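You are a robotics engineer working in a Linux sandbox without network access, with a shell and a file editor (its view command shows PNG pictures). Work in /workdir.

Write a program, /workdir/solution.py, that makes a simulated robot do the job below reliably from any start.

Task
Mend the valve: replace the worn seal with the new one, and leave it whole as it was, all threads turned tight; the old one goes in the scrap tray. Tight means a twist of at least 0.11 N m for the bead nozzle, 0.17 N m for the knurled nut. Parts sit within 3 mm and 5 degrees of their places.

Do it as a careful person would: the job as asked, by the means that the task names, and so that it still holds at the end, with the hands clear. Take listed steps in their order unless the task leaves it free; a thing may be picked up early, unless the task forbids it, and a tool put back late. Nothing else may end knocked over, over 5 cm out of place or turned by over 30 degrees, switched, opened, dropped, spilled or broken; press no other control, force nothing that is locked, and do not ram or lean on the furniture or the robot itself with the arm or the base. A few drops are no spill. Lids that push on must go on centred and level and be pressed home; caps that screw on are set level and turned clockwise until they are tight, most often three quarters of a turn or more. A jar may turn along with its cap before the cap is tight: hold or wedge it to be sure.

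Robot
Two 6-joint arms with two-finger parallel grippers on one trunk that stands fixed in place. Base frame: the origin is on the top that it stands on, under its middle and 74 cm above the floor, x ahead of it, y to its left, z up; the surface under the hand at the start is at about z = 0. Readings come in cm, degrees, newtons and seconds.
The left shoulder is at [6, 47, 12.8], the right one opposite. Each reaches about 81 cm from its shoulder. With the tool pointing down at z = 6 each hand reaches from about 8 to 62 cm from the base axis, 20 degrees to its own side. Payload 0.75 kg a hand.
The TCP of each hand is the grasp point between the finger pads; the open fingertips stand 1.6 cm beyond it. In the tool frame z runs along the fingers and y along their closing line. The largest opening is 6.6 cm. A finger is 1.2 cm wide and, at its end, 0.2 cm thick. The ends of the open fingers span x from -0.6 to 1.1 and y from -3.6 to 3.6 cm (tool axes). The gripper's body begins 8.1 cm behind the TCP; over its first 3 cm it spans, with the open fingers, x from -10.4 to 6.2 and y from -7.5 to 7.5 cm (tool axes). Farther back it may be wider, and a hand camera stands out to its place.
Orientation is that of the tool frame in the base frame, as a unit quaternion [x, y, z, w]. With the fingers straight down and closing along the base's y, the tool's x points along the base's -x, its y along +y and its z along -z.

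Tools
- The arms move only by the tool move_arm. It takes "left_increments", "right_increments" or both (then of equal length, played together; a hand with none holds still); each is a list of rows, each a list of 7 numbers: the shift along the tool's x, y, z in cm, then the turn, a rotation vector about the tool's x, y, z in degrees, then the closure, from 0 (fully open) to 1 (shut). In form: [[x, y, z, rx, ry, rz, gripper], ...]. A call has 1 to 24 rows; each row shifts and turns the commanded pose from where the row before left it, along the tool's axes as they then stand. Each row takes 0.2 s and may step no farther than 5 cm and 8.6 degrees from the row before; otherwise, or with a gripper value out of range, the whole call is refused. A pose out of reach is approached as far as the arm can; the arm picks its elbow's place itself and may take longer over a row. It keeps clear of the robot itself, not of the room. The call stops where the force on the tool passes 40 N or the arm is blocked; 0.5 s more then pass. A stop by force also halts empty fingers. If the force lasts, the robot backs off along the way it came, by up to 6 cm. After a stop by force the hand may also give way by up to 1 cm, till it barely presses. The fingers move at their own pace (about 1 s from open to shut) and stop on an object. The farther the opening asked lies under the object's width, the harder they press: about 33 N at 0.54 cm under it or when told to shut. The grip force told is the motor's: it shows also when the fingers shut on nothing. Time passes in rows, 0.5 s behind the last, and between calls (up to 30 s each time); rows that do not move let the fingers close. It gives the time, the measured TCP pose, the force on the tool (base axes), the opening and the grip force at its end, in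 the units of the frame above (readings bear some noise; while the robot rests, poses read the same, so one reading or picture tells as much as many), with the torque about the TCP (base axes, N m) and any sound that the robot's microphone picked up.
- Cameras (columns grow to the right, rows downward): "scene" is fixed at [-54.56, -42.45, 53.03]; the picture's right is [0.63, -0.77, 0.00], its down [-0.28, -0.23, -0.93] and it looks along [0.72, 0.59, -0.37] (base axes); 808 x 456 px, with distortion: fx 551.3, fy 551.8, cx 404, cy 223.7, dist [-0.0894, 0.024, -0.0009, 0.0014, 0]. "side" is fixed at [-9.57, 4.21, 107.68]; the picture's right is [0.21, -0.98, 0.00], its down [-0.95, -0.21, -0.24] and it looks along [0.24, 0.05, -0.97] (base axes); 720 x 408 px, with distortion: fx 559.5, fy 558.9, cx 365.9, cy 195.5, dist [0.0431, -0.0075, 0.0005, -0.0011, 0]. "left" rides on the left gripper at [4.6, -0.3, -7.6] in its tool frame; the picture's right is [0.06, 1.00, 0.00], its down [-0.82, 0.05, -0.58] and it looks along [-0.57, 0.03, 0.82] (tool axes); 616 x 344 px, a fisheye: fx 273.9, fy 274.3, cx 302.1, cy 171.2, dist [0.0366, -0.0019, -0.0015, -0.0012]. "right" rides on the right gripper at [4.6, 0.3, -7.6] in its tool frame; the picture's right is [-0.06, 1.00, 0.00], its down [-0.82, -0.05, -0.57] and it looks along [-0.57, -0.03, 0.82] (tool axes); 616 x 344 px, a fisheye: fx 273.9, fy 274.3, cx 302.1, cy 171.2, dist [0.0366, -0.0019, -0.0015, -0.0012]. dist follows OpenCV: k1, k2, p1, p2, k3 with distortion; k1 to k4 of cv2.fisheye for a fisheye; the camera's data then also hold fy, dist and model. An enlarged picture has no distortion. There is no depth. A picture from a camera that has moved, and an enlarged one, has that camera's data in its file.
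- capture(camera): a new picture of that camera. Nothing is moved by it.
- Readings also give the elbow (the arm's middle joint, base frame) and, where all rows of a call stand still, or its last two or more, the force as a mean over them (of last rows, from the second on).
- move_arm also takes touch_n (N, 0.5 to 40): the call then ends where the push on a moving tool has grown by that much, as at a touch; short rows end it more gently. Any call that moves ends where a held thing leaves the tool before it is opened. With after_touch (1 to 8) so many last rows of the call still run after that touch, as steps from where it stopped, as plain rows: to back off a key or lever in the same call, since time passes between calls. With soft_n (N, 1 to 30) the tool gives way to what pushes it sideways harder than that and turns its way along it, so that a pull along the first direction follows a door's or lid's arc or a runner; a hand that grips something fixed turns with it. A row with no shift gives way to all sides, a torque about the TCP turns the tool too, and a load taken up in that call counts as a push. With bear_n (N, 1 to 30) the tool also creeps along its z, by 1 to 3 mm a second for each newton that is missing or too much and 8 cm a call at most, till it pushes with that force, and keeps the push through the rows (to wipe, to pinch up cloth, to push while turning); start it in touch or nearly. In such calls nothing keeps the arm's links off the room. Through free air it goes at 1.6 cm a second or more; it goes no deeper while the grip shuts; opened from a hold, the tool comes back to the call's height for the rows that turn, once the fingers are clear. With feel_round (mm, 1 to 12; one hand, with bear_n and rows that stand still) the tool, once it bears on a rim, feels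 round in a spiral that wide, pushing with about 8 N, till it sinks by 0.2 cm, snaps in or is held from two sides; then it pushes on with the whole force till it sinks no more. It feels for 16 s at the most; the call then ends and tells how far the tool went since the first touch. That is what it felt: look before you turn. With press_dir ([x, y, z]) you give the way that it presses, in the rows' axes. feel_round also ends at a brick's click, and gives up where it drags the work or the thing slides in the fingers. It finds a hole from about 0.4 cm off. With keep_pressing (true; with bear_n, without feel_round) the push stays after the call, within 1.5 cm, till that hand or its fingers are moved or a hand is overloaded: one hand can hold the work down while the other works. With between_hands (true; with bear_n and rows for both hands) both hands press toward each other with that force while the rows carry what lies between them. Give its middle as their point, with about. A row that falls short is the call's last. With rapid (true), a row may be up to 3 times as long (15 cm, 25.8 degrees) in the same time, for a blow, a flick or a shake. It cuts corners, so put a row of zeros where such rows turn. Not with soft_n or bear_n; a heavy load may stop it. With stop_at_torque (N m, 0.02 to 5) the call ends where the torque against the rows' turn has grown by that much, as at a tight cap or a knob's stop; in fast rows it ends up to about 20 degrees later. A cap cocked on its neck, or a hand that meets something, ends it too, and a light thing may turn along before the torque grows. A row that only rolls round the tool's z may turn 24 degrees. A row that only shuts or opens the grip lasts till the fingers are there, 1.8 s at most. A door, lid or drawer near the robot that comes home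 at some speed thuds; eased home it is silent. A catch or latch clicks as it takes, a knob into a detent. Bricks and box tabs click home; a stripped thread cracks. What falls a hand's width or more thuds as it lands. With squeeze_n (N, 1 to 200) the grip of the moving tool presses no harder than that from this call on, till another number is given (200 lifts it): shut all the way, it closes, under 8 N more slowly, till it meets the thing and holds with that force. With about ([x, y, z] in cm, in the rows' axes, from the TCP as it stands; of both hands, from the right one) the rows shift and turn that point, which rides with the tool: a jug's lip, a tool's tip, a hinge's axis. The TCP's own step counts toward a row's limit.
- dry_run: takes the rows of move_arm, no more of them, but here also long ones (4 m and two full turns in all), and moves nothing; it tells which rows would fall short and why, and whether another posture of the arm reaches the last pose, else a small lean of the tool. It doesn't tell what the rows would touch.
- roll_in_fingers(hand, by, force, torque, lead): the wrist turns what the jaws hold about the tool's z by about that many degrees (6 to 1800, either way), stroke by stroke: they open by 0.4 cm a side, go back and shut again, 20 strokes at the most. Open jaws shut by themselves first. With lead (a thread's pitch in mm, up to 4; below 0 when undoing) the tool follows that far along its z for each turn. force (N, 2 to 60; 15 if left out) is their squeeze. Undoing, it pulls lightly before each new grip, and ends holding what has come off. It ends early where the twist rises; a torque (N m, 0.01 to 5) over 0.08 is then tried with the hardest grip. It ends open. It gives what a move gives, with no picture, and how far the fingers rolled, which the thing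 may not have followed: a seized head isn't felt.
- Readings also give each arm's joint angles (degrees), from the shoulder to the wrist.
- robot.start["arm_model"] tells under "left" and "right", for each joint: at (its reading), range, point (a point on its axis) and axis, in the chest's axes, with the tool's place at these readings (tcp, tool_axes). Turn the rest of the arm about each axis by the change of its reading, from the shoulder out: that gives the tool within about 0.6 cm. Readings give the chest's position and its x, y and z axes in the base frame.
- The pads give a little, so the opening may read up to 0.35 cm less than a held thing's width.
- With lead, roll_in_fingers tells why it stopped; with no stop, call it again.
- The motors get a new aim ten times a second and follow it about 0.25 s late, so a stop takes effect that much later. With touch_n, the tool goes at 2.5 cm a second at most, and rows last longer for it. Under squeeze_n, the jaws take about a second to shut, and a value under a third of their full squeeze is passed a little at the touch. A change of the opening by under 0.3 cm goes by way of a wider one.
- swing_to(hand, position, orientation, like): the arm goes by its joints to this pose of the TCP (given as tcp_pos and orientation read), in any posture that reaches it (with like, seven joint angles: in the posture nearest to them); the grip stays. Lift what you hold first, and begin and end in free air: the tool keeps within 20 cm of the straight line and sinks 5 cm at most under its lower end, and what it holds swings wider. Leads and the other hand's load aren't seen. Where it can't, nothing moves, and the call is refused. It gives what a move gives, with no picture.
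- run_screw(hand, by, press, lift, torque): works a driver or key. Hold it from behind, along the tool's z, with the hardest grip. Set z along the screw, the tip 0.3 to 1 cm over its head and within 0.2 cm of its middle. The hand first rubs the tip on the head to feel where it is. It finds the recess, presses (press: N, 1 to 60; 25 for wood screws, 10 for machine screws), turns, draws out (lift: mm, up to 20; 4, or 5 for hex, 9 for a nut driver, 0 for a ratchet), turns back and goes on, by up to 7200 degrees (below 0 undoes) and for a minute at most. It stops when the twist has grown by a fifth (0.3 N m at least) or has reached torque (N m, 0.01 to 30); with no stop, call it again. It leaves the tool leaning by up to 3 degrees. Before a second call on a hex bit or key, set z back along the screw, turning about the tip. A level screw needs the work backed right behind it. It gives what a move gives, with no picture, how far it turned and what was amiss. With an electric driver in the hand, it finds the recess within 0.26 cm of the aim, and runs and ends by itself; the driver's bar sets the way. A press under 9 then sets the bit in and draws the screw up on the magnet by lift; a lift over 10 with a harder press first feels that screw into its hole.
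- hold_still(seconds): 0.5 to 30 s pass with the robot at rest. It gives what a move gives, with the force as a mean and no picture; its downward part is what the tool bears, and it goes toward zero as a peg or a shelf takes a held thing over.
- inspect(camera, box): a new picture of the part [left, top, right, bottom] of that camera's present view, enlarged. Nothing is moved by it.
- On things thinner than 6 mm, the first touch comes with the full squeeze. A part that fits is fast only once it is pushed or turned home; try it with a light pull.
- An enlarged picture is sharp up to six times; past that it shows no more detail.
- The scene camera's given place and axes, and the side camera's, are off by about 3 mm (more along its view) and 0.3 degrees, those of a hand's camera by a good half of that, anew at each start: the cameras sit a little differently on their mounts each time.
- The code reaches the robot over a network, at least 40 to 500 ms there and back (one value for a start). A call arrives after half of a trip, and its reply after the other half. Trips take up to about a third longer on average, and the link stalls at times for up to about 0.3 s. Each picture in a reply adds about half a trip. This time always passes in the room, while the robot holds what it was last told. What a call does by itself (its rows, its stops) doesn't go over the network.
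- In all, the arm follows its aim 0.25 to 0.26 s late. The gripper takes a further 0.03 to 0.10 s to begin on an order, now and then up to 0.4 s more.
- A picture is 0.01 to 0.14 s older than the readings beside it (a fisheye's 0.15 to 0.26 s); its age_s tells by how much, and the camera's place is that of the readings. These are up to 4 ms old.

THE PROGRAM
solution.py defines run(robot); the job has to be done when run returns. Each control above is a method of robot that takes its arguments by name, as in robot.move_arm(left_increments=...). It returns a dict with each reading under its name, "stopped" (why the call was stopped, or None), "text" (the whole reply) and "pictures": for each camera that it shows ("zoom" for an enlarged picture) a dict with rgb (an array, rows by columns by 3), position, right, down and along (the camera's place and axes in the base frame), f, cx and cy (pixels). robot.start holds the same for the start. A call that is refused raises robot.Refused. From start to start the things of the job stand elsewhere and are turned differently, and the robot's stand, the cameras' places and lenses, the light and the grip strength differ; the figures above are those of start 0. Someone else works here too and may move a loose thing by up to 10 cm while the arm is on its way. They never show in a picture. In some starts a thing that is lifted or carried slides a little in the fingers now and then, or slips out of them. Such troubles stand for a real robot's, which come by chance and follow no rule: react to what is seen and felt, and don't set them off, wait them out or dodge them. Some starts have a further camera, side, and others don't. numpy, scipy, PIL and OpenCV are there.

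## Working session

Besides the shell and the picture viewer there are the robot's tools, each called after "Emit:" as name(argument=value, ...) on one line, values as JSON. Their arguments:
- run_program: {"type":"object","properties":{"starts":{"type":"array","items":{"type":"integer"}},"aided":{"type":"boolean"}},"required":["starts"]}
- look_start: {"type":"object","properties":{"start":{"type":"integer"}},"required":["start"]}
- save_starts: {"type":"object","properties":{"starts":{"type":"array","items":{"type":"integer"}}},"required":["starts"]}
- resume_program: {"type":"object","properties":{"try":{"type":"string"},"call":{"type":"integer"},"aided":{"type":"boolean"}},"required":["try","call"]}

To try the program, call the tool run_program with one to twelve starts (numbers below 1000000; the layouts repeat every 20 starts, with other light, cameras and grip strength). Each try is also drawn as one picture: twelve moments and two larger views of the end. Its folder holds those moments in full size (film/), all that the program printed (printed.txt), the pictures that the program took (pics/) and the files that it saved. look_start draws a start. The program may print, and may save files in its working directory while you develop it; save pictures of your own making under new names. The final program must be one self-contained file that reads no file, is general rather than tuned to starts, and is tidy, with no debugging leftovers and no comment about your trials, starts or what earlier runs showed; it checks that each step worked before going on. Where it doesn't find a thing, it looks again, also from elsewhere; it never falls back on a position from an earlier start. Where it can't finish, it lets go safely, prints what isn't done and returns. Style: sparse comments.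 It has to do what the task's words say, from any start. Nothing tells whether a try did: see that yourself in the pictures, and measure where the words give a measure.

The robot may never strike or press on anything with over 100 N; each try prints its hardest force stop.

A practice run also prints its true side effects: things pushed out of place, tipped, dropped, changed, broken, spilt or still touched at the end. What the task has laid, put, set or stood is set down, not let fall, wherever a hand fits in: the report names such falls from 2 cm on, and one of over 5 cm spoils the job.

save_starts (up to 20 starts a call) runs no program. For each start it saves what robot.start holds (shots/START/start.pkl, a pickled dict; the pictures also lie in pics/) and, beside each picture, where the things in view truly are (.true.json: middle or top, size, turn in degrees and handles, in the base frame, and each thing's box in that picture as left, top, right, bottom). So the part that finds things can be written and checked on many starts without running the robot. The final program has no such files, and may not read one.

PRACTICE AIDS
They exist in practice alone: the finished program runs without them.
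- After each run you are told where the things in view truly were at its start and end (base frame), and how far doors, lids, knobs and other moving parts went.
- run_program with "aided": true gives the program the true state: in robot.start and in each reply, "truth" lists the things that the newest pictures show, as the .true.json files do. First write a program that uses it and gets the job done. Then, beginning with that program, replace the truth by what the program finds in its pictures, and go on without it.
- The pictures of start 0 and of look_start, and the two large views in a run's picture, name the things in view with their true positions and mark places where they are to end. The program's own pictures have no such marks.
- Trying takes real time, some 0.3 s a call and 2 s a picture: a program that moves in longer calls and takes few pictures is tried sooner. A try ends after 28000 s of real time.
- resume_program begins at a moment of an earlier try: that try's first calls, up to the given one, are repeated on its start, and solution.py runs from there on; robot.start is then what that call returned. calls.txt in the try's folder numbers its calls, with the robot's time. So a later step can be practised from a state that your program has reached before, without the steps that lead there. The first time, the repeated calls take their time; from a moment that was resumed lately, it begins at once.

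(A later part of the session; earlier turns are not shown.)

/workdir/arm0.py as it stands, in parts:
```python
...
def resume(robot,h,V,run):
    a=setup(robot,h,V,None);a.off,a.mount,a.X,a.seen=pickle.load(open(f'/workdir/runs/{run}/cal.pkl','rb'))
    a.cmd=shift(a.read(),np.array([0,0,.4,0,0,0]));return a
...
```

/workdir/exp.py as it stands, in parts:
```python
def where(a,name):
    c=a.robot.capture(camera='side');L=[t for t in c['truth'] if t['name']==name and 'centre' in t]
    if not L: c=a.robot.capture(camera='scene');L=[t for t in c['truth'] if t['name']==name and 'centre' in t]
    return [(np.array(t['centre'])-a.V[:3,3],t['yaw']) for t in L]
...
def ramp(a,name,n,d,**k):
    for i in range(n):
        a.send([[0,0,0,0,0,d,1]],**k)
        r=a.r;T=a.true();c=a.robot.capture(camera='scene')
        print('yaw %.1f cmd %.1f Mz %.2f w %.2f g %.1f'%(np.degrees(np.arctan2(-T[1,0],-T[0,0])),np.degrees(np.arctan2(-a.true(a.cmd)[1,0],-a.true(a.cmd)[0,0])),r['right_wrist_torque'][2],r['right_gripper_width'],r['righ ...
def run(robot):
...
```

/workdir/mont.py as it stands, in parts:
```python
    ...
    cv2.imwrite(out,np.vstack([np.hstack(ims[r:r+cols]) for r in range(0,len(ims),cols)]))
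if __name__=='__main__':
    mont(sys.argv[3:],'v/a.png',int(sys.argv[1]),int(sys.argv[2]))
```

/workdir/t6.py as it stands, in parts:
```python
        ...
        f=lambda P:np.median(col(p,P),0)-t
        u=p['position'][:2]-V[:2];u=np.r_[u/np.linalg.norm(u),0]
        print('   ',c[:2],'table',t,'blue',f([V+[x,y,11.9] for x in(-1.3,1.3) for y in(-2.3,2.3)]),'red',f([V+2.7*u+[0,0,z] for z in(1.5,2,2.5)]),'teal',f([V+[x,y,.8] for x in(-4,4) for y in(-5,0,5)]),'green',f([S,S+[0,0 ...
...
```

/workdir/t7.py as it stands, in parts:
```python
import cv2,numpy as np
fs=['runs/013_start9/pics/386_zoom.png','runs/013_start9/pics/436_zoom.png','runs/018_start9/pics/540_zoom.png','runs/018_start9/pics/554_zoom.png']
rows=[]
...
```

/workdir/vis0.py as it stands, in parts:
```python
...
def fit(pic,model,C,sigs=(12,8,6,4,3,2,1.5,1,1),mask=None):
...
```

Emit:
resume_program(try="runs/015_start9", call=428, aided=true)

```text
start 9: the program ran to its end; ended at 635 s after 27 calls; force stops 0; side effects: av housing is still touched; picture: runs/022_start9/film.png
truly, at the start (base frame, cm): seal middle [22.3, -23.8, 1.0], turned 19.0 degrees; valve housing middle [25.2, -5.0, 8.6], turned -90.0 degrees; nozzle plate middle [26.0, -5.0, 11.6], turned -90.0 degrees; bead nozzle middle [26.0, -5.0, 14.5], turned -90.0 degrees; knurled nut middle [26.0, -0.4, 13.0], turned -90.0 degrees; knurled nut middle [26.0, -9.6, 13.0], turned -90.0 degrees; scrap tray top [17.5, 28.0, 0.4], turned -90.0 degrees; leaflet middle [46.2, -10.1, 13.3], turned -97.0 degrees; scrap tray middle [17.5, 28.0, 1.3], turned -90.0 degrees
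truly, at the end (base frame, cm): seal middle [26.0, -5.0, 8.0], turned 19.0 degrees; valve housing middle [25.2, -5.0, 14.1], turned -90.0 degrees; needle seat middle [16.1, -22.3, 1.2], turned -91.0 degrees; nozzle plate middle [33.3, -24.4, 1.4], turned -91.0 degrees; bead nozzle middle [33.3, -24.4, 4.3], turned -91.0 degrees; knurled nut middle [16.1, -18.1, 1.0], turned 108.0 degrees; knurled nut middle [16.1, -14.0, 1.0], turned -98.0 degrees; worn seal middle [15.8, -6.2, 1.0], turned -91.0 degrees; scrap tray top [17.5, 28.0, 0.4], turned -90.0 degrees; leaflet middle [46.8, -10.0, 13.3], turned -95.0 degrees; scrap tray middle [17.5, 28.0, 1.3], turned -90.0 degrees
start t 605.9 pos [-0.04  0.35 14.02] tilt [ 0.25 -0.04] yaw 90.4 F [-1.9, -0.8, 5.1] M [-0.32, 0.07, -0.02] w 3.95 33.3 | 1.65 times; it has an f, cx and cy of its own
  truth [('valve housing', (-0.7, 0.1, 13.2), -90.0, 5)]
yaw t 609.8 pos [-0.04  0.35 14.02] tilt [ 0.16 -0.13] yaw 90.3 F [-0.8, -0.4, 5.1] M [-0.43, 0.05, -0.05] w 3.95 32.9 | 
  truth [('valve housing', (-0.7, 0.1, 13.2), -90.0, 5)]
y t 612.7 pos [-0.04  0.35 14.01] tilt [0.17 0.03] yaw 90.4 F [-0.8, -0.5, 5.4] M [-0.37, 0.07, -0.07] w 3.95 32.5 | 
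  truth [('valve housing', (-0.7, 0.1, 13.2), -90.0, 5)]
x t 615.7 pos [-0.04  0.35 13.99] tilt [ 0.16 -0.13] yaw 90.3 F [-1.4, 0.0, 6.7] M [-0.32, 0.12, -0.03] w 3.95 32.9 | 
  truth [('valve housing', (-0.7, 0.1, 13.2), -90.0, 5)]
yaw t 618.6 pos [-0.09  0.34 13.77] tilt [-0.   -0.14] yaw 90.7 F [-3.1, -3.7, -4.2] M [0.33, 0.01, -0.01] w 3.95 32.6 | 
  truth [('valve housing', (-0.8, 0.1, 13.0), -90.0, 5)]
y t 621.5 pos [-0.08  0.34 13.76] tilt [-0.  -0.3] yaw 90.7 F [-1.8, -0.5, -0.8] M [0.25, 0.03, 0.02] w 3.95 32.5 | 
  truth [('valve housing', (-0.8, 0.1, 13.0), -89.0, 4)]
x t 624.2 pos [-0.09  0.34 13.43] tilt [-0.25 -0.7 ] yaw 90.7 F [-0.6, -0.7, 0.1] M [0.04, 0.11, 0.04] w 3.95 32.5 | 
  truth [('valve housing', (-0.8, 0.0, 12.7), -89.0, 4)]
up t 625.7 pos [-0.11  0.34 13.43] tilt [-0.17 -0.76] yaw 90.2 F [-1.8, -0.5, -10.4] M [0.14, -0.07, -0.03] w 3.95 33.1 | 
  truth [('valve housing', (-0.8, 0.1, 12.7), -90.0, 4)]
up t 627.2 pos [-0.08  0.35 14.22] tilt [-0.25 -1.01] yaw 90.2 F [-1.1, -1.9, -5.6] M [0.15, 0.03, -0.02] w 3.95 33.1 | 
  truth [('valve housing', (-0.8, 0.1, 13.5), -90.0, 4)]
up t 628.8 pos [-0.11  0.34 14.76] tilt [-0.4  -1.17] yaw 90.2 F [-1.1, -2.0, -5.2] M [0.13, -0.06, -0.01] w 3.95 33.7 | 
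  truth [('valve housing', (-0.8, 0.0, 14.0), -90.0, 4)]
(60, 0, 556, 250) (616, 616, 3) 208.0 293.5 373.9
(0, 0, 616, 344) (616, 616, 3) 143.6 307.8 307.8
(200, 0, 400, 120) (616, 616, 3) 709.0 315.0 638.6
```

```bash
cd /workdir; head -c -1900 runs/022_start9/printed.txt; tail -1 runs/022_start9/calls.txt
```

```text
start t 605.9 pos [-0.04  0.35 14.02] tilt [ 0.25 -0.04] yaw 90.4 F [-1455 634.4 s inspect
```

```bash
mkdir -p /workdir/src; cd /workdir; cat > src/a_geo.py <<'EOF'
"""Replace the worn seal of the valve. Lengths in cm, angles in degrees.

Things are placed in the valve's frame: origin on the table under the needle,
y along the two studs, x away from the robot.
"""
import itertools

import cv2
import numpy as np
from scipy.optimize import least_squares
from scipy.spatial.transform import Rotation


# ---------------------------------------------------------------- poses

def pose(x=0., y=0., z=0., rx=0., ry=0., rz=0.):
    T = np.eye(4)
    T[:3, :3] = cv2.Rodrigues(np.radians([rx, ry, rz]).astype(float))[0]
    T[:3, 3] = x, y, z
    return T


def vector(T):
    return np.r_[T[:3, 3], Rotation.from_matrix(T[:3, :3]).as_rotvec(degrees=True)]


def inv(T):
    U = np.eye(4)
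    U[:3, :3] = T[:3, :3].T
    U[:3, 3] = -U[:3, :3] @ T[:3, 3]
    return U


def apply(T, P):
    return np.asarray(P, float) @ T[:3, :3].T + T[:3, 3]


def nudged(T, e):
    """T shifted by e[:3] and turned in place by e[3:], along the outer axes."""
    U = pose(*e)
    U[:3, :3] = U[:3, :3] @ T[:3, :3]
    U[:3, 3] += T[:3, 3]
    return U


def offset(A, B):
    """The nudge that takes B to A."""
    turn = Rotation.from_matrix(A[:3, :3] @ B[:3, :3].T).as_rotvec(degrees=True)
    return np.r_[A[:3, 3] - B[:3, 3], turn]


def down(x, y, z, yaw, lean=0.):
    """Tool pointing down, or leaning so that it points away from its camera."""
    return pose(x, y, z, rz=yaw) @ pose(ry=180 - lean)


def heading(T):
    return np.degrees(np.arctan2(-T[0, 1], T[1, 1]))


def angle(a, b):
    return np.degrees(np.arccos(np.clip(np.dot(a, b), -1, 1)))


def grid(*axes):
    return np.array(list(itertools.product(*axes)), float)


def spread(reach, step):
    n = int(round(reach / step))
    return np.array(sorted(np.arange(-n, n + 1) * step, key=abs))


# ---------------------------------------------------------------- shapes

def line(a, b, step):
    d = np.subtract(b, a)
    length = np.linalg.norm(d) + 1e-9
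    n = max(1, int(round(length / step)))
    return np.c_[a + np.outer((np.arange(n) + .5) / n, d), np.tile(d / length, (n, 1))]


def circle(x, y, z, r, step):
    a = np.linspace(0, 2 * np.pi, max(16, int(2 * np.pi * r / step)), endpoint=False)
    return np.c_[x + r * np.cos(a), y + r * np.sin(a), z + 0 * a, -np.sin(a), np.cos(a), 0 * a]


class Block:
    """Solid between two rectangles (x0, x1, y0, y1) at the heights z0 and z1."""

    def __init__(self, z0, z1, first, second=None):
        C = self.corners = np.array([(r[i], r[j], z) for r, z in ((first, z0), (second or first, z1))
                                     for i, j in ((0, 2), (1, 2), (1, 3), (0, 3))], float)
        faces = np.array([(0, 1, 2), (4, 5, 6), (0, 1, 4), (1, 2, 5), (2, 3, 6), (3, 0, 7)])
        A = C[faces[:, 0]]
        N = np.cross(C[faces[:, 1]] - A, C[faces[:, 2]] - A)
        N *= (np.sign(((A - C.mean(0)) * N).sum(1)) / np.linalg.norm(N, axis=1))[:, None]
        self.normals, self.levels = N, (N * A).sum(1)

    def gap(self, P):
        return (P @ self.normals.T - self.levels).max(1)

    def span(self, eye, rays):
        rate = rays @ self.normals.T + 1e-12
        t = (self.levels - self.normals @ eye) / rate
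        return np.where(rate < 0, t, -np.inf).max(1), np.where(rate > 0, t, np.inf).min(1)

    def edges(self, eye, step):
        C = self.corners
        return np.vstack([line(C[a], C[b], step) for i in range(4)
                          for a, b in ((i, (i + 1) % 4), (i + 4, (i + 1) % 4 + 4), (i, i + 4))])


class Cone:
    """Solid of revolution with the radius r0 at z0 and r1 at z1."""

    def __init__(self, z0, z1, r0, r1=None, x=0., y=0.):
        self.z0, self.z1, self.r0, self.r1, self.x, self.y = z0, z1, r0, r1 or r0, x, y
        self.slope = (self.r1 - r0) / (z1 - z0)
        self.corners = self.rims(np.inf)[:, :3]

    def rims(self, step):
        return np.vstack([circle(self.x, self.y, z, r, step)
                          for z, r in ((self.z0, self.r0), (self.z1, self.r1))])

    def aside(self, P):
        return np.hypot(P[:, 0] - self.x, P[:, 1] - self.y) - self.r0 - self.slope * (P[:, 2] - self.z0)

    def gap(self, P):
        return np.maximum(self.aside(P), np.maximum(self.z0 - P[:, 2], P[:, 2] - self.z1))

    def span(self, eye, rays):
        o, r = eye[:2] - (self.x, self.y), self.r0 + self.slope * (eye[2] - self.z0)
        rise = rays[:, 2] + 1e-12
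        widen = self.slope * rise
        a = (rays[:, :2] ** 2).sum(1) - widen ** 2 + 1e-12
        b = rays[:, :2] @ o - r * widen
        square = b * b - a * (o @ o - r * r)
        root = np.sqrt(np.maximum(square, 0))
        ends = (self.z0 - eye[2]) / rise, (self.z1 - eye[2]) / rise
        enter = np.where((a > 0) | (widen > 0), (-b - root) / a, -np.inf)
        leave = np.where((a > 0) | (widen < 0), (-b + root) / a, np.inf)
        enter = np.where(square > 0, np.maximum(enter, np.minimum(*ends)), np.inf)
        return enter, np.minimum(leave, np.maximum(*ends))

    def edges(self, eye, step):
        found = [self.rims(step)]
        o = eye[:2] - (self.x, self.y)
        c = (self.r0 + self.slope * (eye[2] - self.z0)) / (np.linalg.norm(o) + 1e-9)
        if abs(c) < 1:
            for a in np.arctan2(o[1], o[0]) + np.array([-1, 1]) * np.arccos(c):
                found.append(line(*[np.array([self.x + r * np.cos(a), self.y + r * np.sin(a), z])
                                    for z, r in ((self.z0, self.r0), (self.z1, self.r1))], step))
        return np.vstack(found)


class Shape:
    """Solids with holes through them; the extras take room but give no edges to fit."""

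    def __init__(self, solids, holes=(), extras=()):
        self.sharp, self.holes, self.solids = solids, holes, [*solids, *extras]
        self.corners = np.vstack([s.corners for s in self.solids])
        self.points = np.vstack([self.corners] + [s.edges(np.array([0, 0, 99.]), 1.)[:, :3] for s in self.solids])

    def gap(self, P):
        return np.min([s.gap(P) for s in self.solids], axis=0)

    def edges(self, eye, step):
        return np.vstack([s.edges(eye, step) for s in self.sharp] + [h.rims(step) for h in self.holes])

    def hides(self, eye, P):
        far = np.linalg.norm(P - eye, axis=1)
        rays = (P - eye) / far[:, None]
        hidden = np.zeros(len(P), bool)
        for solid in self.solids:
            enter, leave = solid.span(eye, rays)
            i = np.flatnonzero((enter < leave - .02) & (enter > 0) & (enter < far - .04))
            for hole in self.holes:
                ends = [eye + rays[i] * t[i, None] for t in (enter, np.minimum(leave, far))]
                i = i[np.maximum(hole.aside(ends[0]), hole.aside(ends[1])) > .01]
            hidden[i] = True
        return hidden


def rect(a, b):
    return -a, a, -b, b


STUD = 4.6
STAND = Shape(
    [Block(0, .82, rect(4.96, 8.47)), Cone(.82, 5.66, 2.73), Block(5.66, 7, rect(2.87, 5.76)),
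     Cone(7, 10.6, .25)]
    + [Cone(.82, .92, .68, x=x, y=y) for x, y in grid((-3.81, 3.81), (-7.31, 7.31))]
    + [c for y in (-STUD, STUD) for c in (Cone(7, 13.15, .3, y=y), Cone(13.15, 13.3, .3, .19, y=y))],
    extras=[Block(1.8, 4.8, (-4.3, -2.6, -.6, .6)), Cone(10.6, 11, .25, .05)])
SEAL = Shape([Cone(0, .6, 1.3), Cone(.6, 2, 1.)], [Cone(0, 2, .3)])
SEAT = Shape([Cone(0, 2.25, 1.), Cone(2.25, 2.4, 1., .87)], [Cone(0, 2.4, .3)])
NUT = Shape([Cone(0, .75, .72), Cone(.75, 2, 1.2)], [Cone(0, 2, .32)])
HOUSING = Shape([Block(0, 3.2, rect(1.98, 5.8))],
                [Cone(0, 3.2, 1.1)] + [Cone(0, 3.2, .42, y=y) for y in (-STUD, STUD)],
                [Block(1., 2.6, (-3.6, -1.98, -3.7, -2.1))])
PLATE = Shape([Block(0, 1.8, rect(1.98, 5.8)), Cone(1.8, 3.3, 1.04), Cone(3.6, 6.8, .75, .33)],
              [Cone(0, 1.8, .42, y=y) for y in (-STUD, STUD)], [Cone(3.3, 3.6, 1.04, .75)])
TRAY = Shape([Block(0, .4, rect(5, 6.5))]
             + [Block(.4, 2.5, r) for r in ((-5, -4.6, -6.5, 6.5), (4.6, 5, -6.5, 6.5),
                                            (-4.6, 4.6, -6.5, -6.1), (-4.6, 4.6, 6.1, 6.5))])
LEAFLET = Shape([Block(0, 26.5, (0, 19.3, -21, 21), (19.1, 19.3, -21, 21))])


def fingers(width):
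    w = width / 2
    return Shape([Block(-6, 1.6, (-2.6, 3.2, w, w + 4), (-.25, .9, w, w + .2)),
                  Block(-6, 1.6, (-2.6, 3.2, -w - 4, -w), (-.25, .9, -w - .2, -w))])
EOF
cat > t8.py <<'EOF'
import sys,pickle;sys.path.insert(0,'src')
from a_geo import *
def logs(run):
    L=pickle.load(open(f'runs/{run}/log.pkl','rb'));off,mount,X,seen=pickle.load(open(f'runs/{run}/cal.pkl','rb'))
    return L,X@mount
if __name__=='__main__':
  ims=[]
  for run,i in(('013_start9',7),('013_start9',10),('013_start9',13),('020_start9',0)):
    L,X=logs(run);r,p,C,_=L[i];im=p['rgb'].copy()
    P=fingers(r['right_gripper_width']).edges(None,.05)[:,:3];Q=apply(inv(X),P);Q=Q[Q[:,2]>.5]
    for u,v in (Q[:,:2]/Q[:,2:]*p['f']+[p['cx'],p['cy']]).round().astype(int):
        if 0<=u<616 and 0<=v<616: im[v,u]=(255,255,0)
    ims.append(cv2.resize((255*(im/255.)**.6).astype(np.uint8),None,fx=1.4,fy=1.4))
  cv2.imwrite('v/a.png',np.vstack([np.hstack(ims[:2]),np.hstack(ims[2:])])[...,::-1])
EOF
python3 t8.py
```

```text
(no output)
```

View /workdir/v/a.png

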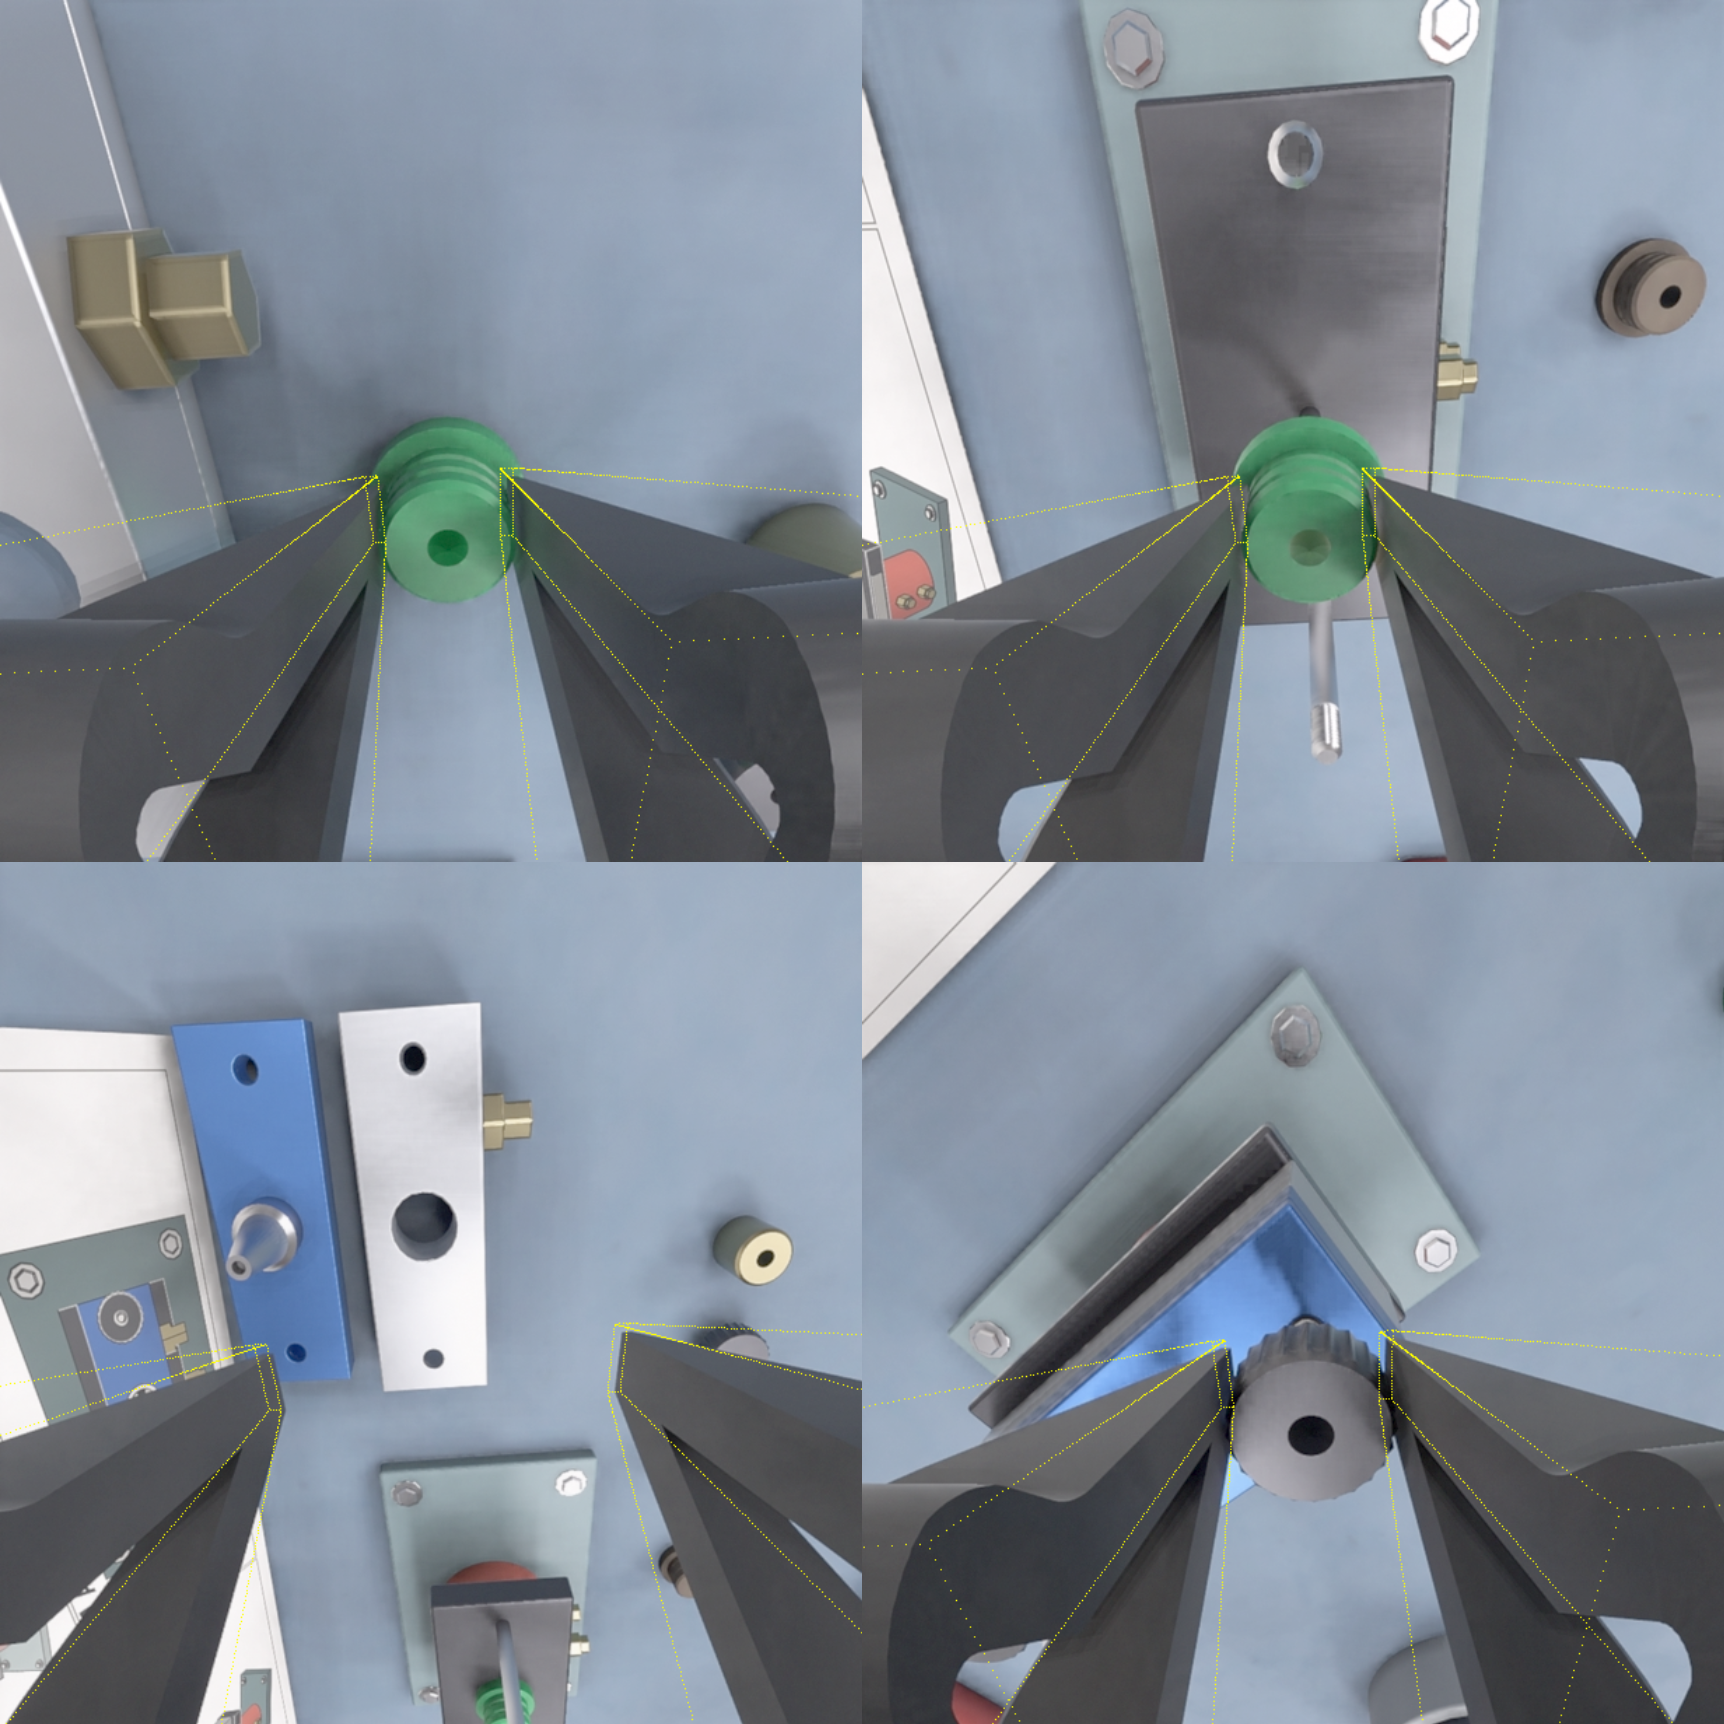

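```bash
cd /workdir; python3 - <<'EOF'
s=open('src/a_geo.py').read()
s=s[:s.index('def fingers')]+'''def fingers(width):
    w = width / 2
    return Shape([Block(-6, 1.6, (-2.6, 2.5, w + .5, w + 4.3), (-.25, .85, w, w + .25)),
                  Block(-6, 1.6, (-2.6, 2.5, -w - 4.3, -w - .5), (-.25, .85, -w - .25, -w))])
'''
open('src/a_geo.py','w').write(s)
EOF
cat > src/b_vis.py <<'EOF'


# ---------------------------------------------------------------- pictures

def ramp(x, zero, one):
    return np.clip((x - zero) / (one - zero), 0, 1)


# Colours by log red/green, log blue/green and log brightness, each less the table's.
TINTS = {
    'table': lambda r, b, l: ramp(np.hypot(r, b), .11, .06),
    'blue': lambda r, b, l: ramp(b - r, .15, .4),
    'red': lambda r, b, l: ramp(r, .45, .7),
    'green': lambda r, b, l: ramp(-r - b, .5, .9),
    'teal': lambda r, b, l: ramp(np.hypot(r - .02, b + .13), .1, .05),
    'paper': lambda r, b, l: ramp(l, .15, .35) * ramp(r - b, 0, .08),
    'steel': lambda r, b, l: ramp(r - b, .1, .2) * ramp(r - b, .5, .42) * ramp(l, -.9, -.6),
    'black': lambda r, b, l: ramp(r - b, .1, .2) * ramp(r - b, .5, .42) * ramp(l, .2, 0),
    'brown': lambda r, b, l: ramp(r, .17, .23) * ramp(r, .6, .5) * ramp(r + b, -.17, -.11) * ramp(b, -.15, -.2),
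    'brass': lambda r, b, l: ramp(r, .08, .15) * ramp(r + b, -.06, -.14),
}


def camera_pose(picture):
    T = pose(*picture['position'])
    T[:3, :3] = Rotation.from_matrix(np.array([picture[k] for k in ('right', 'down', 'along')]).T).as_matrix()
    return T


class View:
    """A picture with its camera's pose, and the (shape, pose) pairs that hide a part of it."""

    def __init__(self, picture, camera, screens=()):
        self.camera, self.screens = camera, list(screens)
        self.f, self.centre = picture['f'], np.array([picture['cx'], picture['cy']])
        rgb = picture['rgb'].astype(np.float32)
        if picture.get('dist') is not None:
            K = np.array([[self.f, 0, self.centre[0]], [0, self.f, self.centre[1]], [0, 0, 1]])
            rgb = cv2.undistort(rgb, K, np.array(picture['dist'], float))
        self.size = np.array(rgb.shape[1::-1])
        r, g, b = np.moveaxis(np.log(cv2.GaussianBlur(rgb, (0, 0), 1.) + 4), 2, 0)
        self.colour = np.dstack([r - g, b - g, g])
        self.grey = cv2.GaussianBlur(np.sqrt(rgb + 8), (0, 0), .8)
        self.table, self.ridges = None, None

    def project(self, P):
        Q = apply(inv(self.camera), P)
        return Q[..., :2] / np.maximum(Q[..., 2:], .05) * self.f + self.centre

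    def onto(self, uv, z):
        ray = self.camera[:3, :3] @ np.r_[(uv - self.centre) / self.f, 1]
        return self.camera[:3, 3] + ray * (z - self.camera[2, 3]) / min(ray[2], -.05)

    def inside(self, uv):
        return ((uv > 3) & (uv < self.size - 4)).all(-1)

    def read(self, image, P):
        uv = self.project(P)
        u, v = np.moveaxis(np.clip(np.round(uv), 0, self.size - 1).astype(int), -1, 0)
        return image[v, u], self.inside(uv)

    def open_to(self, P, others=()):
        free = self.inside(self.project(P))
        for shape, T in [*self.screens, *others]:
            U = inv(T)
            free[free] = ~shape.hides(apply(U, self.camera[:3, 3]), apply(U, P[free]))
        return free

    def sample_table(self, P, known=None):
        """Take the table's colour from the points P, most of which lie bare."""
        colours = self.read(self.colour, P[self.open_to(P)])[0]
        if known is None:
            blueness = colours[:, 1] - colours[:, 0]
            self.table = np.median(colours[blueness >= np.median(blueness)], 0)
        else:
            alike = colours[np.linalg.norm(colours[:, :2] - known[:2], axis=1) < .08]
            self.table = np.median(alike, 0) if len(alike) > 10 else known

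    def tint(self, name):
        return TINTS[name](*np.moveaxis(self.colour - self.table, 2, 0)).astype(np.float32)

    def mask(self, things, grow=0):
        image = np.zeros(self.size[::-1], np.uint8)
        for shape, T in things:
            for solid in shape.solids:
                P = apply(T, np.vstack([solid.corners, solid.edges(np.array([0, 0, 99.]), 2.)[:, :3]]))
                P = P[apply(inv(self.camera), P)[:, 2] > .5]
                if len(P) > 2:
                    cv2.fillConvexPoly(image, cv2.convexHull(np.round(self.project(P)).astype(np.int32)), 1)
        return cv2.dilate(image, np.ones((2 * grow + 1,) * 2, np.uint8)) > 0

    def outline(self, shape, T, others=()):
        """The visible points of a shape's edges, with their directions, in its own frame."""
        eye = apply(inv(T), self.camera[:3, 3])
        E = shape.edges(eye, np.clip(7 * np.linalg.norm(eye - shape.corners.mean(0)) / self.f, .12, 1.))
        return E[self.open_to(apply(T, E[:, :3]), [(shape, T), *others])]

    def seek(self, shape, poses, others=()):
        """Which of these nearby poses puts the shape's edges on the picture's, and how well."""
        if self.ridges is None:
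            gx, gy = (cv2.Sobel(self.grey, cv2.CV_32F, *d) / 8 for d in ((1, 0), (0, 1)))
            full = np.sqrt((gx ** 2 + gy ** 2).sum(2))
            self.ridges = np.array([cv2.GaussianBlur(
                (np.linalg.norm(gx * np.cos(a) + gy * np.sin(a), axis=2) / (full + 1e-3)) ** 8 * full / (full + .3),
                (0, 0), 2.) for a in np.arange(8) * np.pi / 8])
        E = self.outline(shape, poses[0], others)
        if len(E) < 10:
            return poses[0], 0.
        scores = []
        for some in np.array_split(np.array(poses), len(poses) // 500 + 1):
            uv, ahead = (self.project(P @ some[:, :3, :3].transpose(0, 2, 1) + some[:, None, :3, 3])
                         for P in (E[:, :3], E[:, :3] + .01 * E[:, 3:]))
            d = ahead - uv
            way = np.round(np.arctan2(d[..., 0], -d[..., 1]) * 8 / np.pi).astype(int) % 8
            u, v = np.moveaxis(np.clip(np.round(uv), 0, self.size - 1).astype(int), -1, 0)
            scores.append((self.ridges[way, v, u] * self.inside(uv)).mean(1))
        scores = np.concatenate(scores)
        return poses[scores.argmax()], scores.max()

    def snap(self, uv, normals, width):
        """How far the nearest edge lies along each normal, and how sure that is."""
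        d = np.arange(-np.ceil(2.5 * width + 2), 2.5 * width + 3, .5)
        X = uv[:, None] + normals[:, None] * d[:, None]
        along = normals[:, None, ::-1] * (-1, 1)
        shade = sum(cv2.remap(self.grey, (X + k * along).astype(np.float32), None, cv2.INTER_LINEAR,
                              borderMode=cv2.BORDER_REPLICATE) for k in (-1.5, 0, 1.5)) / 3
        G = np.linalg.norm(shade[:, 2:] - shade[:, :-2], axis=2)
        before, here, after = G[:, :-2], G[:, 1:-1], G[:, 2:]
        peak = (here > before) & (here >= after) & (here > .12)
        d = d[2:-2] + peak * .25 * (before - after) / np.minimum(before - 2 * here + after, -1e-6)
        weight = peak * here / (here + .5) * np.exp(-.5 * (d / width) ** 2)
        total = weight.sum(1)
        return (weight * d).sum(1) / (total + 1e-9), total / (total + .15)

    def fit(self, shape, T, pivot, play, others=(), prior=None, widths=(4, 3, 2, 1.5, 1, 1)):
        """Refine a pose by the edges. play: how far it may be off the prior, about the pivot's axes."""
        prior = T if prior is None else prior
        moved = lambda x: pivot @ pose(*x) @ inv(pivot) @ prior
        x, stiff = vector(inv(pivot) @ T @ inv(prior) @ pivot), 1 / np.square(play)
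        sure = np.zeros(1)
        for width in widths:
            E = self.outline(shape, moved(x), others)
            if len(E) < 10:
                return moved(x), 0.
            for _ in range(2):
                at = lambda y, ahead=0.: self.project(apply(moved(y), E[:, :3] + ahead * E[:, 3:]))
                uv = at(x)
                normals = (at(x, .01) - uv)[:, ::-1] * (-1, 1)
                normals /= np.linalg.norm(normals, axis=1)[:, None] + 1e-12
                miss, sure = self.snap(uv, normals, width)
                J = np.array([((at(x + d) - uv) * normals).sum(1) / 1e-3 for d in np.eye(6) * 1e-3])
                W = J * sure / (1 + width ** 2)
                x = x + np.linalg.solve(W @ J.T + np.diag(stiff), W @ miss - stiff * x)
        return moved(x), sure.mean()

    def share(self, tint, shape, T, others=()):
        """The share of a shape's visible outline that has its colour."""
        area = self.mask([(shape, T)]) & ~self.mask([*self.screens, *others])
        return self.tint(tint)[area].mean() if area.sum() > 30 else 0.
EOF
cat > tl.py <<'EOF'
import sys,pickle
exec(open('src/a_geo.py').read()+open('src/b_vis.py').read())
np.set_printoptions(suppress=True,linewidth=220,precision=2)
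def views(run):
    L=pickle.load(open(f'runs/{run}/log.pkl','rb'));off,mount,X,seen=pickle.load(open(f'runs/{run}/cal.pkl','rb'));X=X@mount
    out=[]
    for r,p,C,tr in L:
        tool=C@inv(X);v=View(p,C,[(fingers(r['right_gripper_width']),tool)]);v.tool=tool;v.r=r;v.rgb=p['rgb'];v.truth=tr
        v.table=np.array([-.15,.175,4.85]);v.sample_table(grid(range(-30,30,2),range(-30,30,2),[0]),v.table);out.append(v)
    return out
def draw(v,shape,T,others=(),im=None,k=1,col=(255,255,0)):
    if im is None: im=cv2.resize((255*(v.rgb/255.)**.7).astype(np.uint8),None,fx=k,fy=k,interpolation=cv2.INTER_CUBIC)
    E=v.outline(shape,T,others)
    for u,w in ((v.project(apply(T,E[:,:3]))+.5)*k-.5).round().astype(int): im[max(w-1,0):w+1,max(u-1,0):u+1]=col
    return im
def sheet(ims,cols,f='v/a.png'):
    ims=list(ims)
    while len(ims)%cols: ims.append(0*ims[0])
    cv2.imwrite(f,np.vstack([np.hstack(ims[i:i+cols]) for i in range(0,len(ims),cols)])[...,::-1])
EOF
cat > t9.py <<'EOF'
exec(open('tl.py').read())
for run in ['010','011','012','013','014','017','018','019','020']:
    for i,v in enumerate(views(run+'_start9')):
        print(run,i,v.tool[:3,3],round(heading(v.tool)),v.r['right_gripper_width'],v.r['right_grip_force'],v.f,[(t['name'],(np.array(t['centre'])-[26,-5,0]).round(1).tolist(),t['tilt']) for t in (v.truth or []) if 'centre' in t and np.linalg.norm(np.array(t['centre'])-[26,-5,0]-v.tool[:3,3])<2.5 and v.r['right_grip_force']>5])
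EOF
python3 t9.py
```

```text
010 0 [-10.    -9.41   5.49] 90 3.61 0.0 450.8 []
010 1 [-0.01  4.59 16.93] 41 0.07 0.2 450.8 []
010 2 [ -9.86 -13.33   5.04] 90 3.59 0.1 450.8 []
010 3 [-0.03 -0.02 21.15] 90 5.39 0.1 450.8 []
010 4 [ 0.16  0.27 12.11] 90 5.39 0.1 450.8 []
010 5 [ 0.    0.31 12.16] 90 3.99 22.4 450.8 [('nozzle plate', [0.1, 0.0, 11.6], 0), ('bead nozzle', [0.1, 0.0, 14.5], 0)]
010 6 [-0.03  0.16 13.7 ] 89 4.0 22.8 450.8 [('nozzle plate', [0.0, 0.1, 12.5], 6), ('bead nozzle', [0.0, 0.3, 15.4], 6)]
010 7 [ 0.01  0.43 17.55] 89 1.03 23.3 450.8 [('bead nozzle', [0.0, 0.3, 15.4], 5)]
011 0 [ -9.95 -13.4    5.38] 90 3.58 0.0 450.8 []
011 1 [ 0.19 -0.27 21.29] 90 5.34 0.1 450.8 []
011 2 [-0.09  0.17 13.95] 90 3.99 23.3 450.8 [('nozzle plate', [-0.1, 0.0, 13.4], 1), ('bead nozzle', [0.0, 0.0, 16.4], 1)]
011 3 [ 0.01  0.27 16.76] 90 3.99 23.2 450.8 [('nozzle plate', [0.0, 0.1, 16.2], 1), ('bead nozzle', [0.0, 0.1, 19.2], 1)]
011 4 [  6.79 -19.35   5.13] 90 5.37 0.0 450.8 []
011 5 [-0.04 -3.34 20.37] 90 5.37 0.1 450.8 []
011 6 [-3.01 -0.33 18.26] 0 5.37 0.0 450.8 []
011 7 [ 0.1   0.1  15.52] 90 3.38 0.0 450.8 []
012 0 [ 0.1   0.2  11.79] 90 3.36 0.1 450.8 []
012 1 [ 0.03  0.17 11.76] 90 1.93 13.0 450.8 [('needle seat', [0.1, 0.0, 10.2], 0)]
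012 2 [ 0.09  0.12 13.62] 90 1.93 12.8 450.8 [('needle seat', [0.1, -0.1, 12.1], 1)]
012 3 [ -9.93 -17.41   6.26] 90 3.46 0.0 450.8 []
012 4 [-0.06 -0.01 18.15] 90 5.44 0.1 450.8 []
012 5 [-0.    0.24  9.15] 90 3.98 32.8 450.8 [('valve housing', [-0.7, 0.0, 8.6], 0), ('worn seal', [0.1, 0.0, 8.0], 0)]
012 6 [ 0.02  0.2  14.35] 89 3.98 33.5 450.8 [('valve housing', [-0.8, 0.0, 13.8], 2)]
012 7 [ 0.1   0.31 15.89] 89 3.98 33.2 450.8 [('valve housing', [-0.7, 0.1, 15.4], 2)]
012 8 [  1.99 -19.25   5.29] 90 5.35 0.2 450.8 []
012 9 [ 0.17 -3.29 18.18] 90 5.35 0.0 450.8 []
012 10 [-3.93 -0.28 16.28] 0 5.35 0.0 450.8 []
012 11 [-0.02 -0.01 13.21] 90 3.59 0.1 450.8 []
013 0 [0.1  0.2  9.26] 90 3.57 0.0 450.8 []
013 1 [-0.03  0.13  9.16] 90 1.95 13.1 450.8 [('worn seal', [0.0, 0.0, 8.0], 0)]
013 2 [ 0.03  0.12 12.76] 89 1.95 11.9 450.8 [('worn seal', [0.0, 0.0, 11.6], 1)]
013 3 [-9.71 -1.46  5.36] 90 3.63 0.1 450.8 []
013 4 [ -3.49 -18.82  16.41] 90 3.63 0.0 450.8 []
013 5 [ -3.54 -18.72   7.86] 90 3.63 0.0 450.8 []
013 6 [ -3.66 -18.61   2.36] 90 3.63 0.1 450.8 []
013 7 [ -3.67 -18.6    2.34] 90 1.9 12.6 450.8 [('seal', [-3.8, -18.8, 1.0], 0)]
013 8 [ -3.65 -18.78  17.02] 90 1.9 12.9 450.8 [('seal', [-3.9, -18.9, 15.7], 1)]
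013 9 [ 0.21  0.   17.52] 90 1.9 12.6 450.8 [('seal', [0.2, -0.2, 16.1], 1)]
013 10 [ 0.09  0.19 13.91] 90 1.9 12.5 450.8 [('seal', [0.1, 0.0, 12.5], 0)]
013 11 [-0.02  0.19  9.83] 91 1.9 13.0 450.8 [('seal', [0.0, 0.0, 8.4], 2)]
013 12 [ 0.14  0.01 16.39] 90 3.58 0.0 450.8 []
013 13 [  1.91 -19.56  17.32] 90 5.39 0.2 450.8 []
014 0 [  2.27 -18.91   8.74] 90 4.74 0.1 450.8 []
014 1 [  2.12 -19.01   2.36] 90 4.74 0.1 450.8 []
014 2 [  2.1  -19.07   2.29] 90 3.95 32.9 450.8 [('valve housing', [1.2, -19.3, 1.6], 0)]
014 3 [  2.09 -19.12  18.48] 90 3.95 33.1 450.8 [('valve housing', [1.0, -19.3, 17.8], 1)]
014 4 [-0.01  0.12 19.05] 90 3.95 32.7 450.8 [('valve housing', [-0.8, -0.1, 18.3], 1)]
014 5 [ 0.11  0.28 16.17] 90 3.95 32.5 450.8 [('valve housing', [-0.7, 0.1, 15.4], 0)]
014 6 [ 0.06  0.22 14.37] 90 3.95 33.0 450.8 [('valve housing', [-0.7, 0.0, 13.6], 0)]
017 0 [ 0.07  0.18 14.74] 90 3.94 32.9 1939.8 [('valve housing', [-0.7, -0.1, 13.9], 0)]
017 1 [ 0.01  0.26 13.79] 90 3.94 32.6 1939.8 [('valve housing', [-0.8, 0.0, 13.0], 0)]
017 2 [-0.03  0.32  9.4 ] 90 3.94 32.7 450.8 [('seal', [0.0, 0.0, 8.0], 0), ('valve housing', [-0.8, 0.1, 8.6], 0)]
018 0 [ 0.13  0.2  16.01] 90 5.36 0.0 450.8 []
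018 1 [ -9.77 -17.04   8.6 ] 90 3.36 0.0 450.8 []
018 2 [ -9.79 -17.13   2.86] 90 3.36 0.0 450.8 []
018 3 [ -9.79 -17.2    2.74] 90 1.94 12.5 450.8 [('needle seat', [-9.9, -17.3, 1.2], 0)]
018 4 [ -9.65 -17.33  17.7 ] 90 1.94 12.5 450.8 [('needle seat', [-9.9, -17.3, 16.2], 0)]
018 5 [ 0.08  0.14 18.12] 90 1.94 12.2 450.8 [('needle seat', [0.0, 0.0, 16.6], 0)]
018 6 [-0.03  0.18 14.62] 90 1.94 11.9 450.8 [('needle seat', [0.0, 0.0, 13.1], 0)]
018 7 [ 0.04  0.14 12.88] 90 1.94 12.1 450.8 [('needle seat', [0.0, 0.0, 11.4], 1)]
019 0 [-0.    0.15 12.19] 90 1.93 12.7 450.8 [('needle seat', [0.0, -0.2, 11.2], 13)]
019 1 [ 0.1   0.18 18.42] 90 3.43 0.1 450.8 []
019 2 [  7.4  -19.04   9.81] 90 5.08 0.1 450.8 []
019 3 [  7.4  -19.29   1.77] 89 5.02 0.0 450.8 []
019 4 [  7.42 -19.33   1.76] 89 3.96 33.2 450.8 [('nozzle plate', [7.3, -19.4, 1.4], 0)]
019 5 [  7.36 -19.27  18.54] 90 3.96 33.1 450.8 [('nozzle plate', [7.1, -19.2, 18.1], 1)]
019 6 [-0.03  0.15 19.33] 90 3.96 32.2 450.8 [('nozzle plate', [-0.1, 0.2, 18.8], 0), ('bead nozzle', [-0.1, 0.2, 21.7], 0)]
019 7 [-0.02  0.29 15.85] 90 3.96 33.3 450.8 [('nozzle plate', [-0.1, 0.3, 15.3], 0), ('bead nozzle', [0.0, 0.3, 18.2], 0)]
019 8 [-0.07  0.19 15.16] 90 3.96 32.7 450.8 [('nozzle plate', [-0.1, 0.2, 14.6], 1), ('bead nozzle', [-0.1, 0.3, 17.6], 1)]
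020 0 [-0.05 -4.53 15.67] 145 2.39 19.2 450.8 [('knurled nut', [-0.1, -4.6, 14.5], 0)]
020 1 [ 0.04 -4.59 14.75] 145 2.39 19.4 450.8 [('knurled nut', [0.0, -4.6, 13.6], 0)]
```

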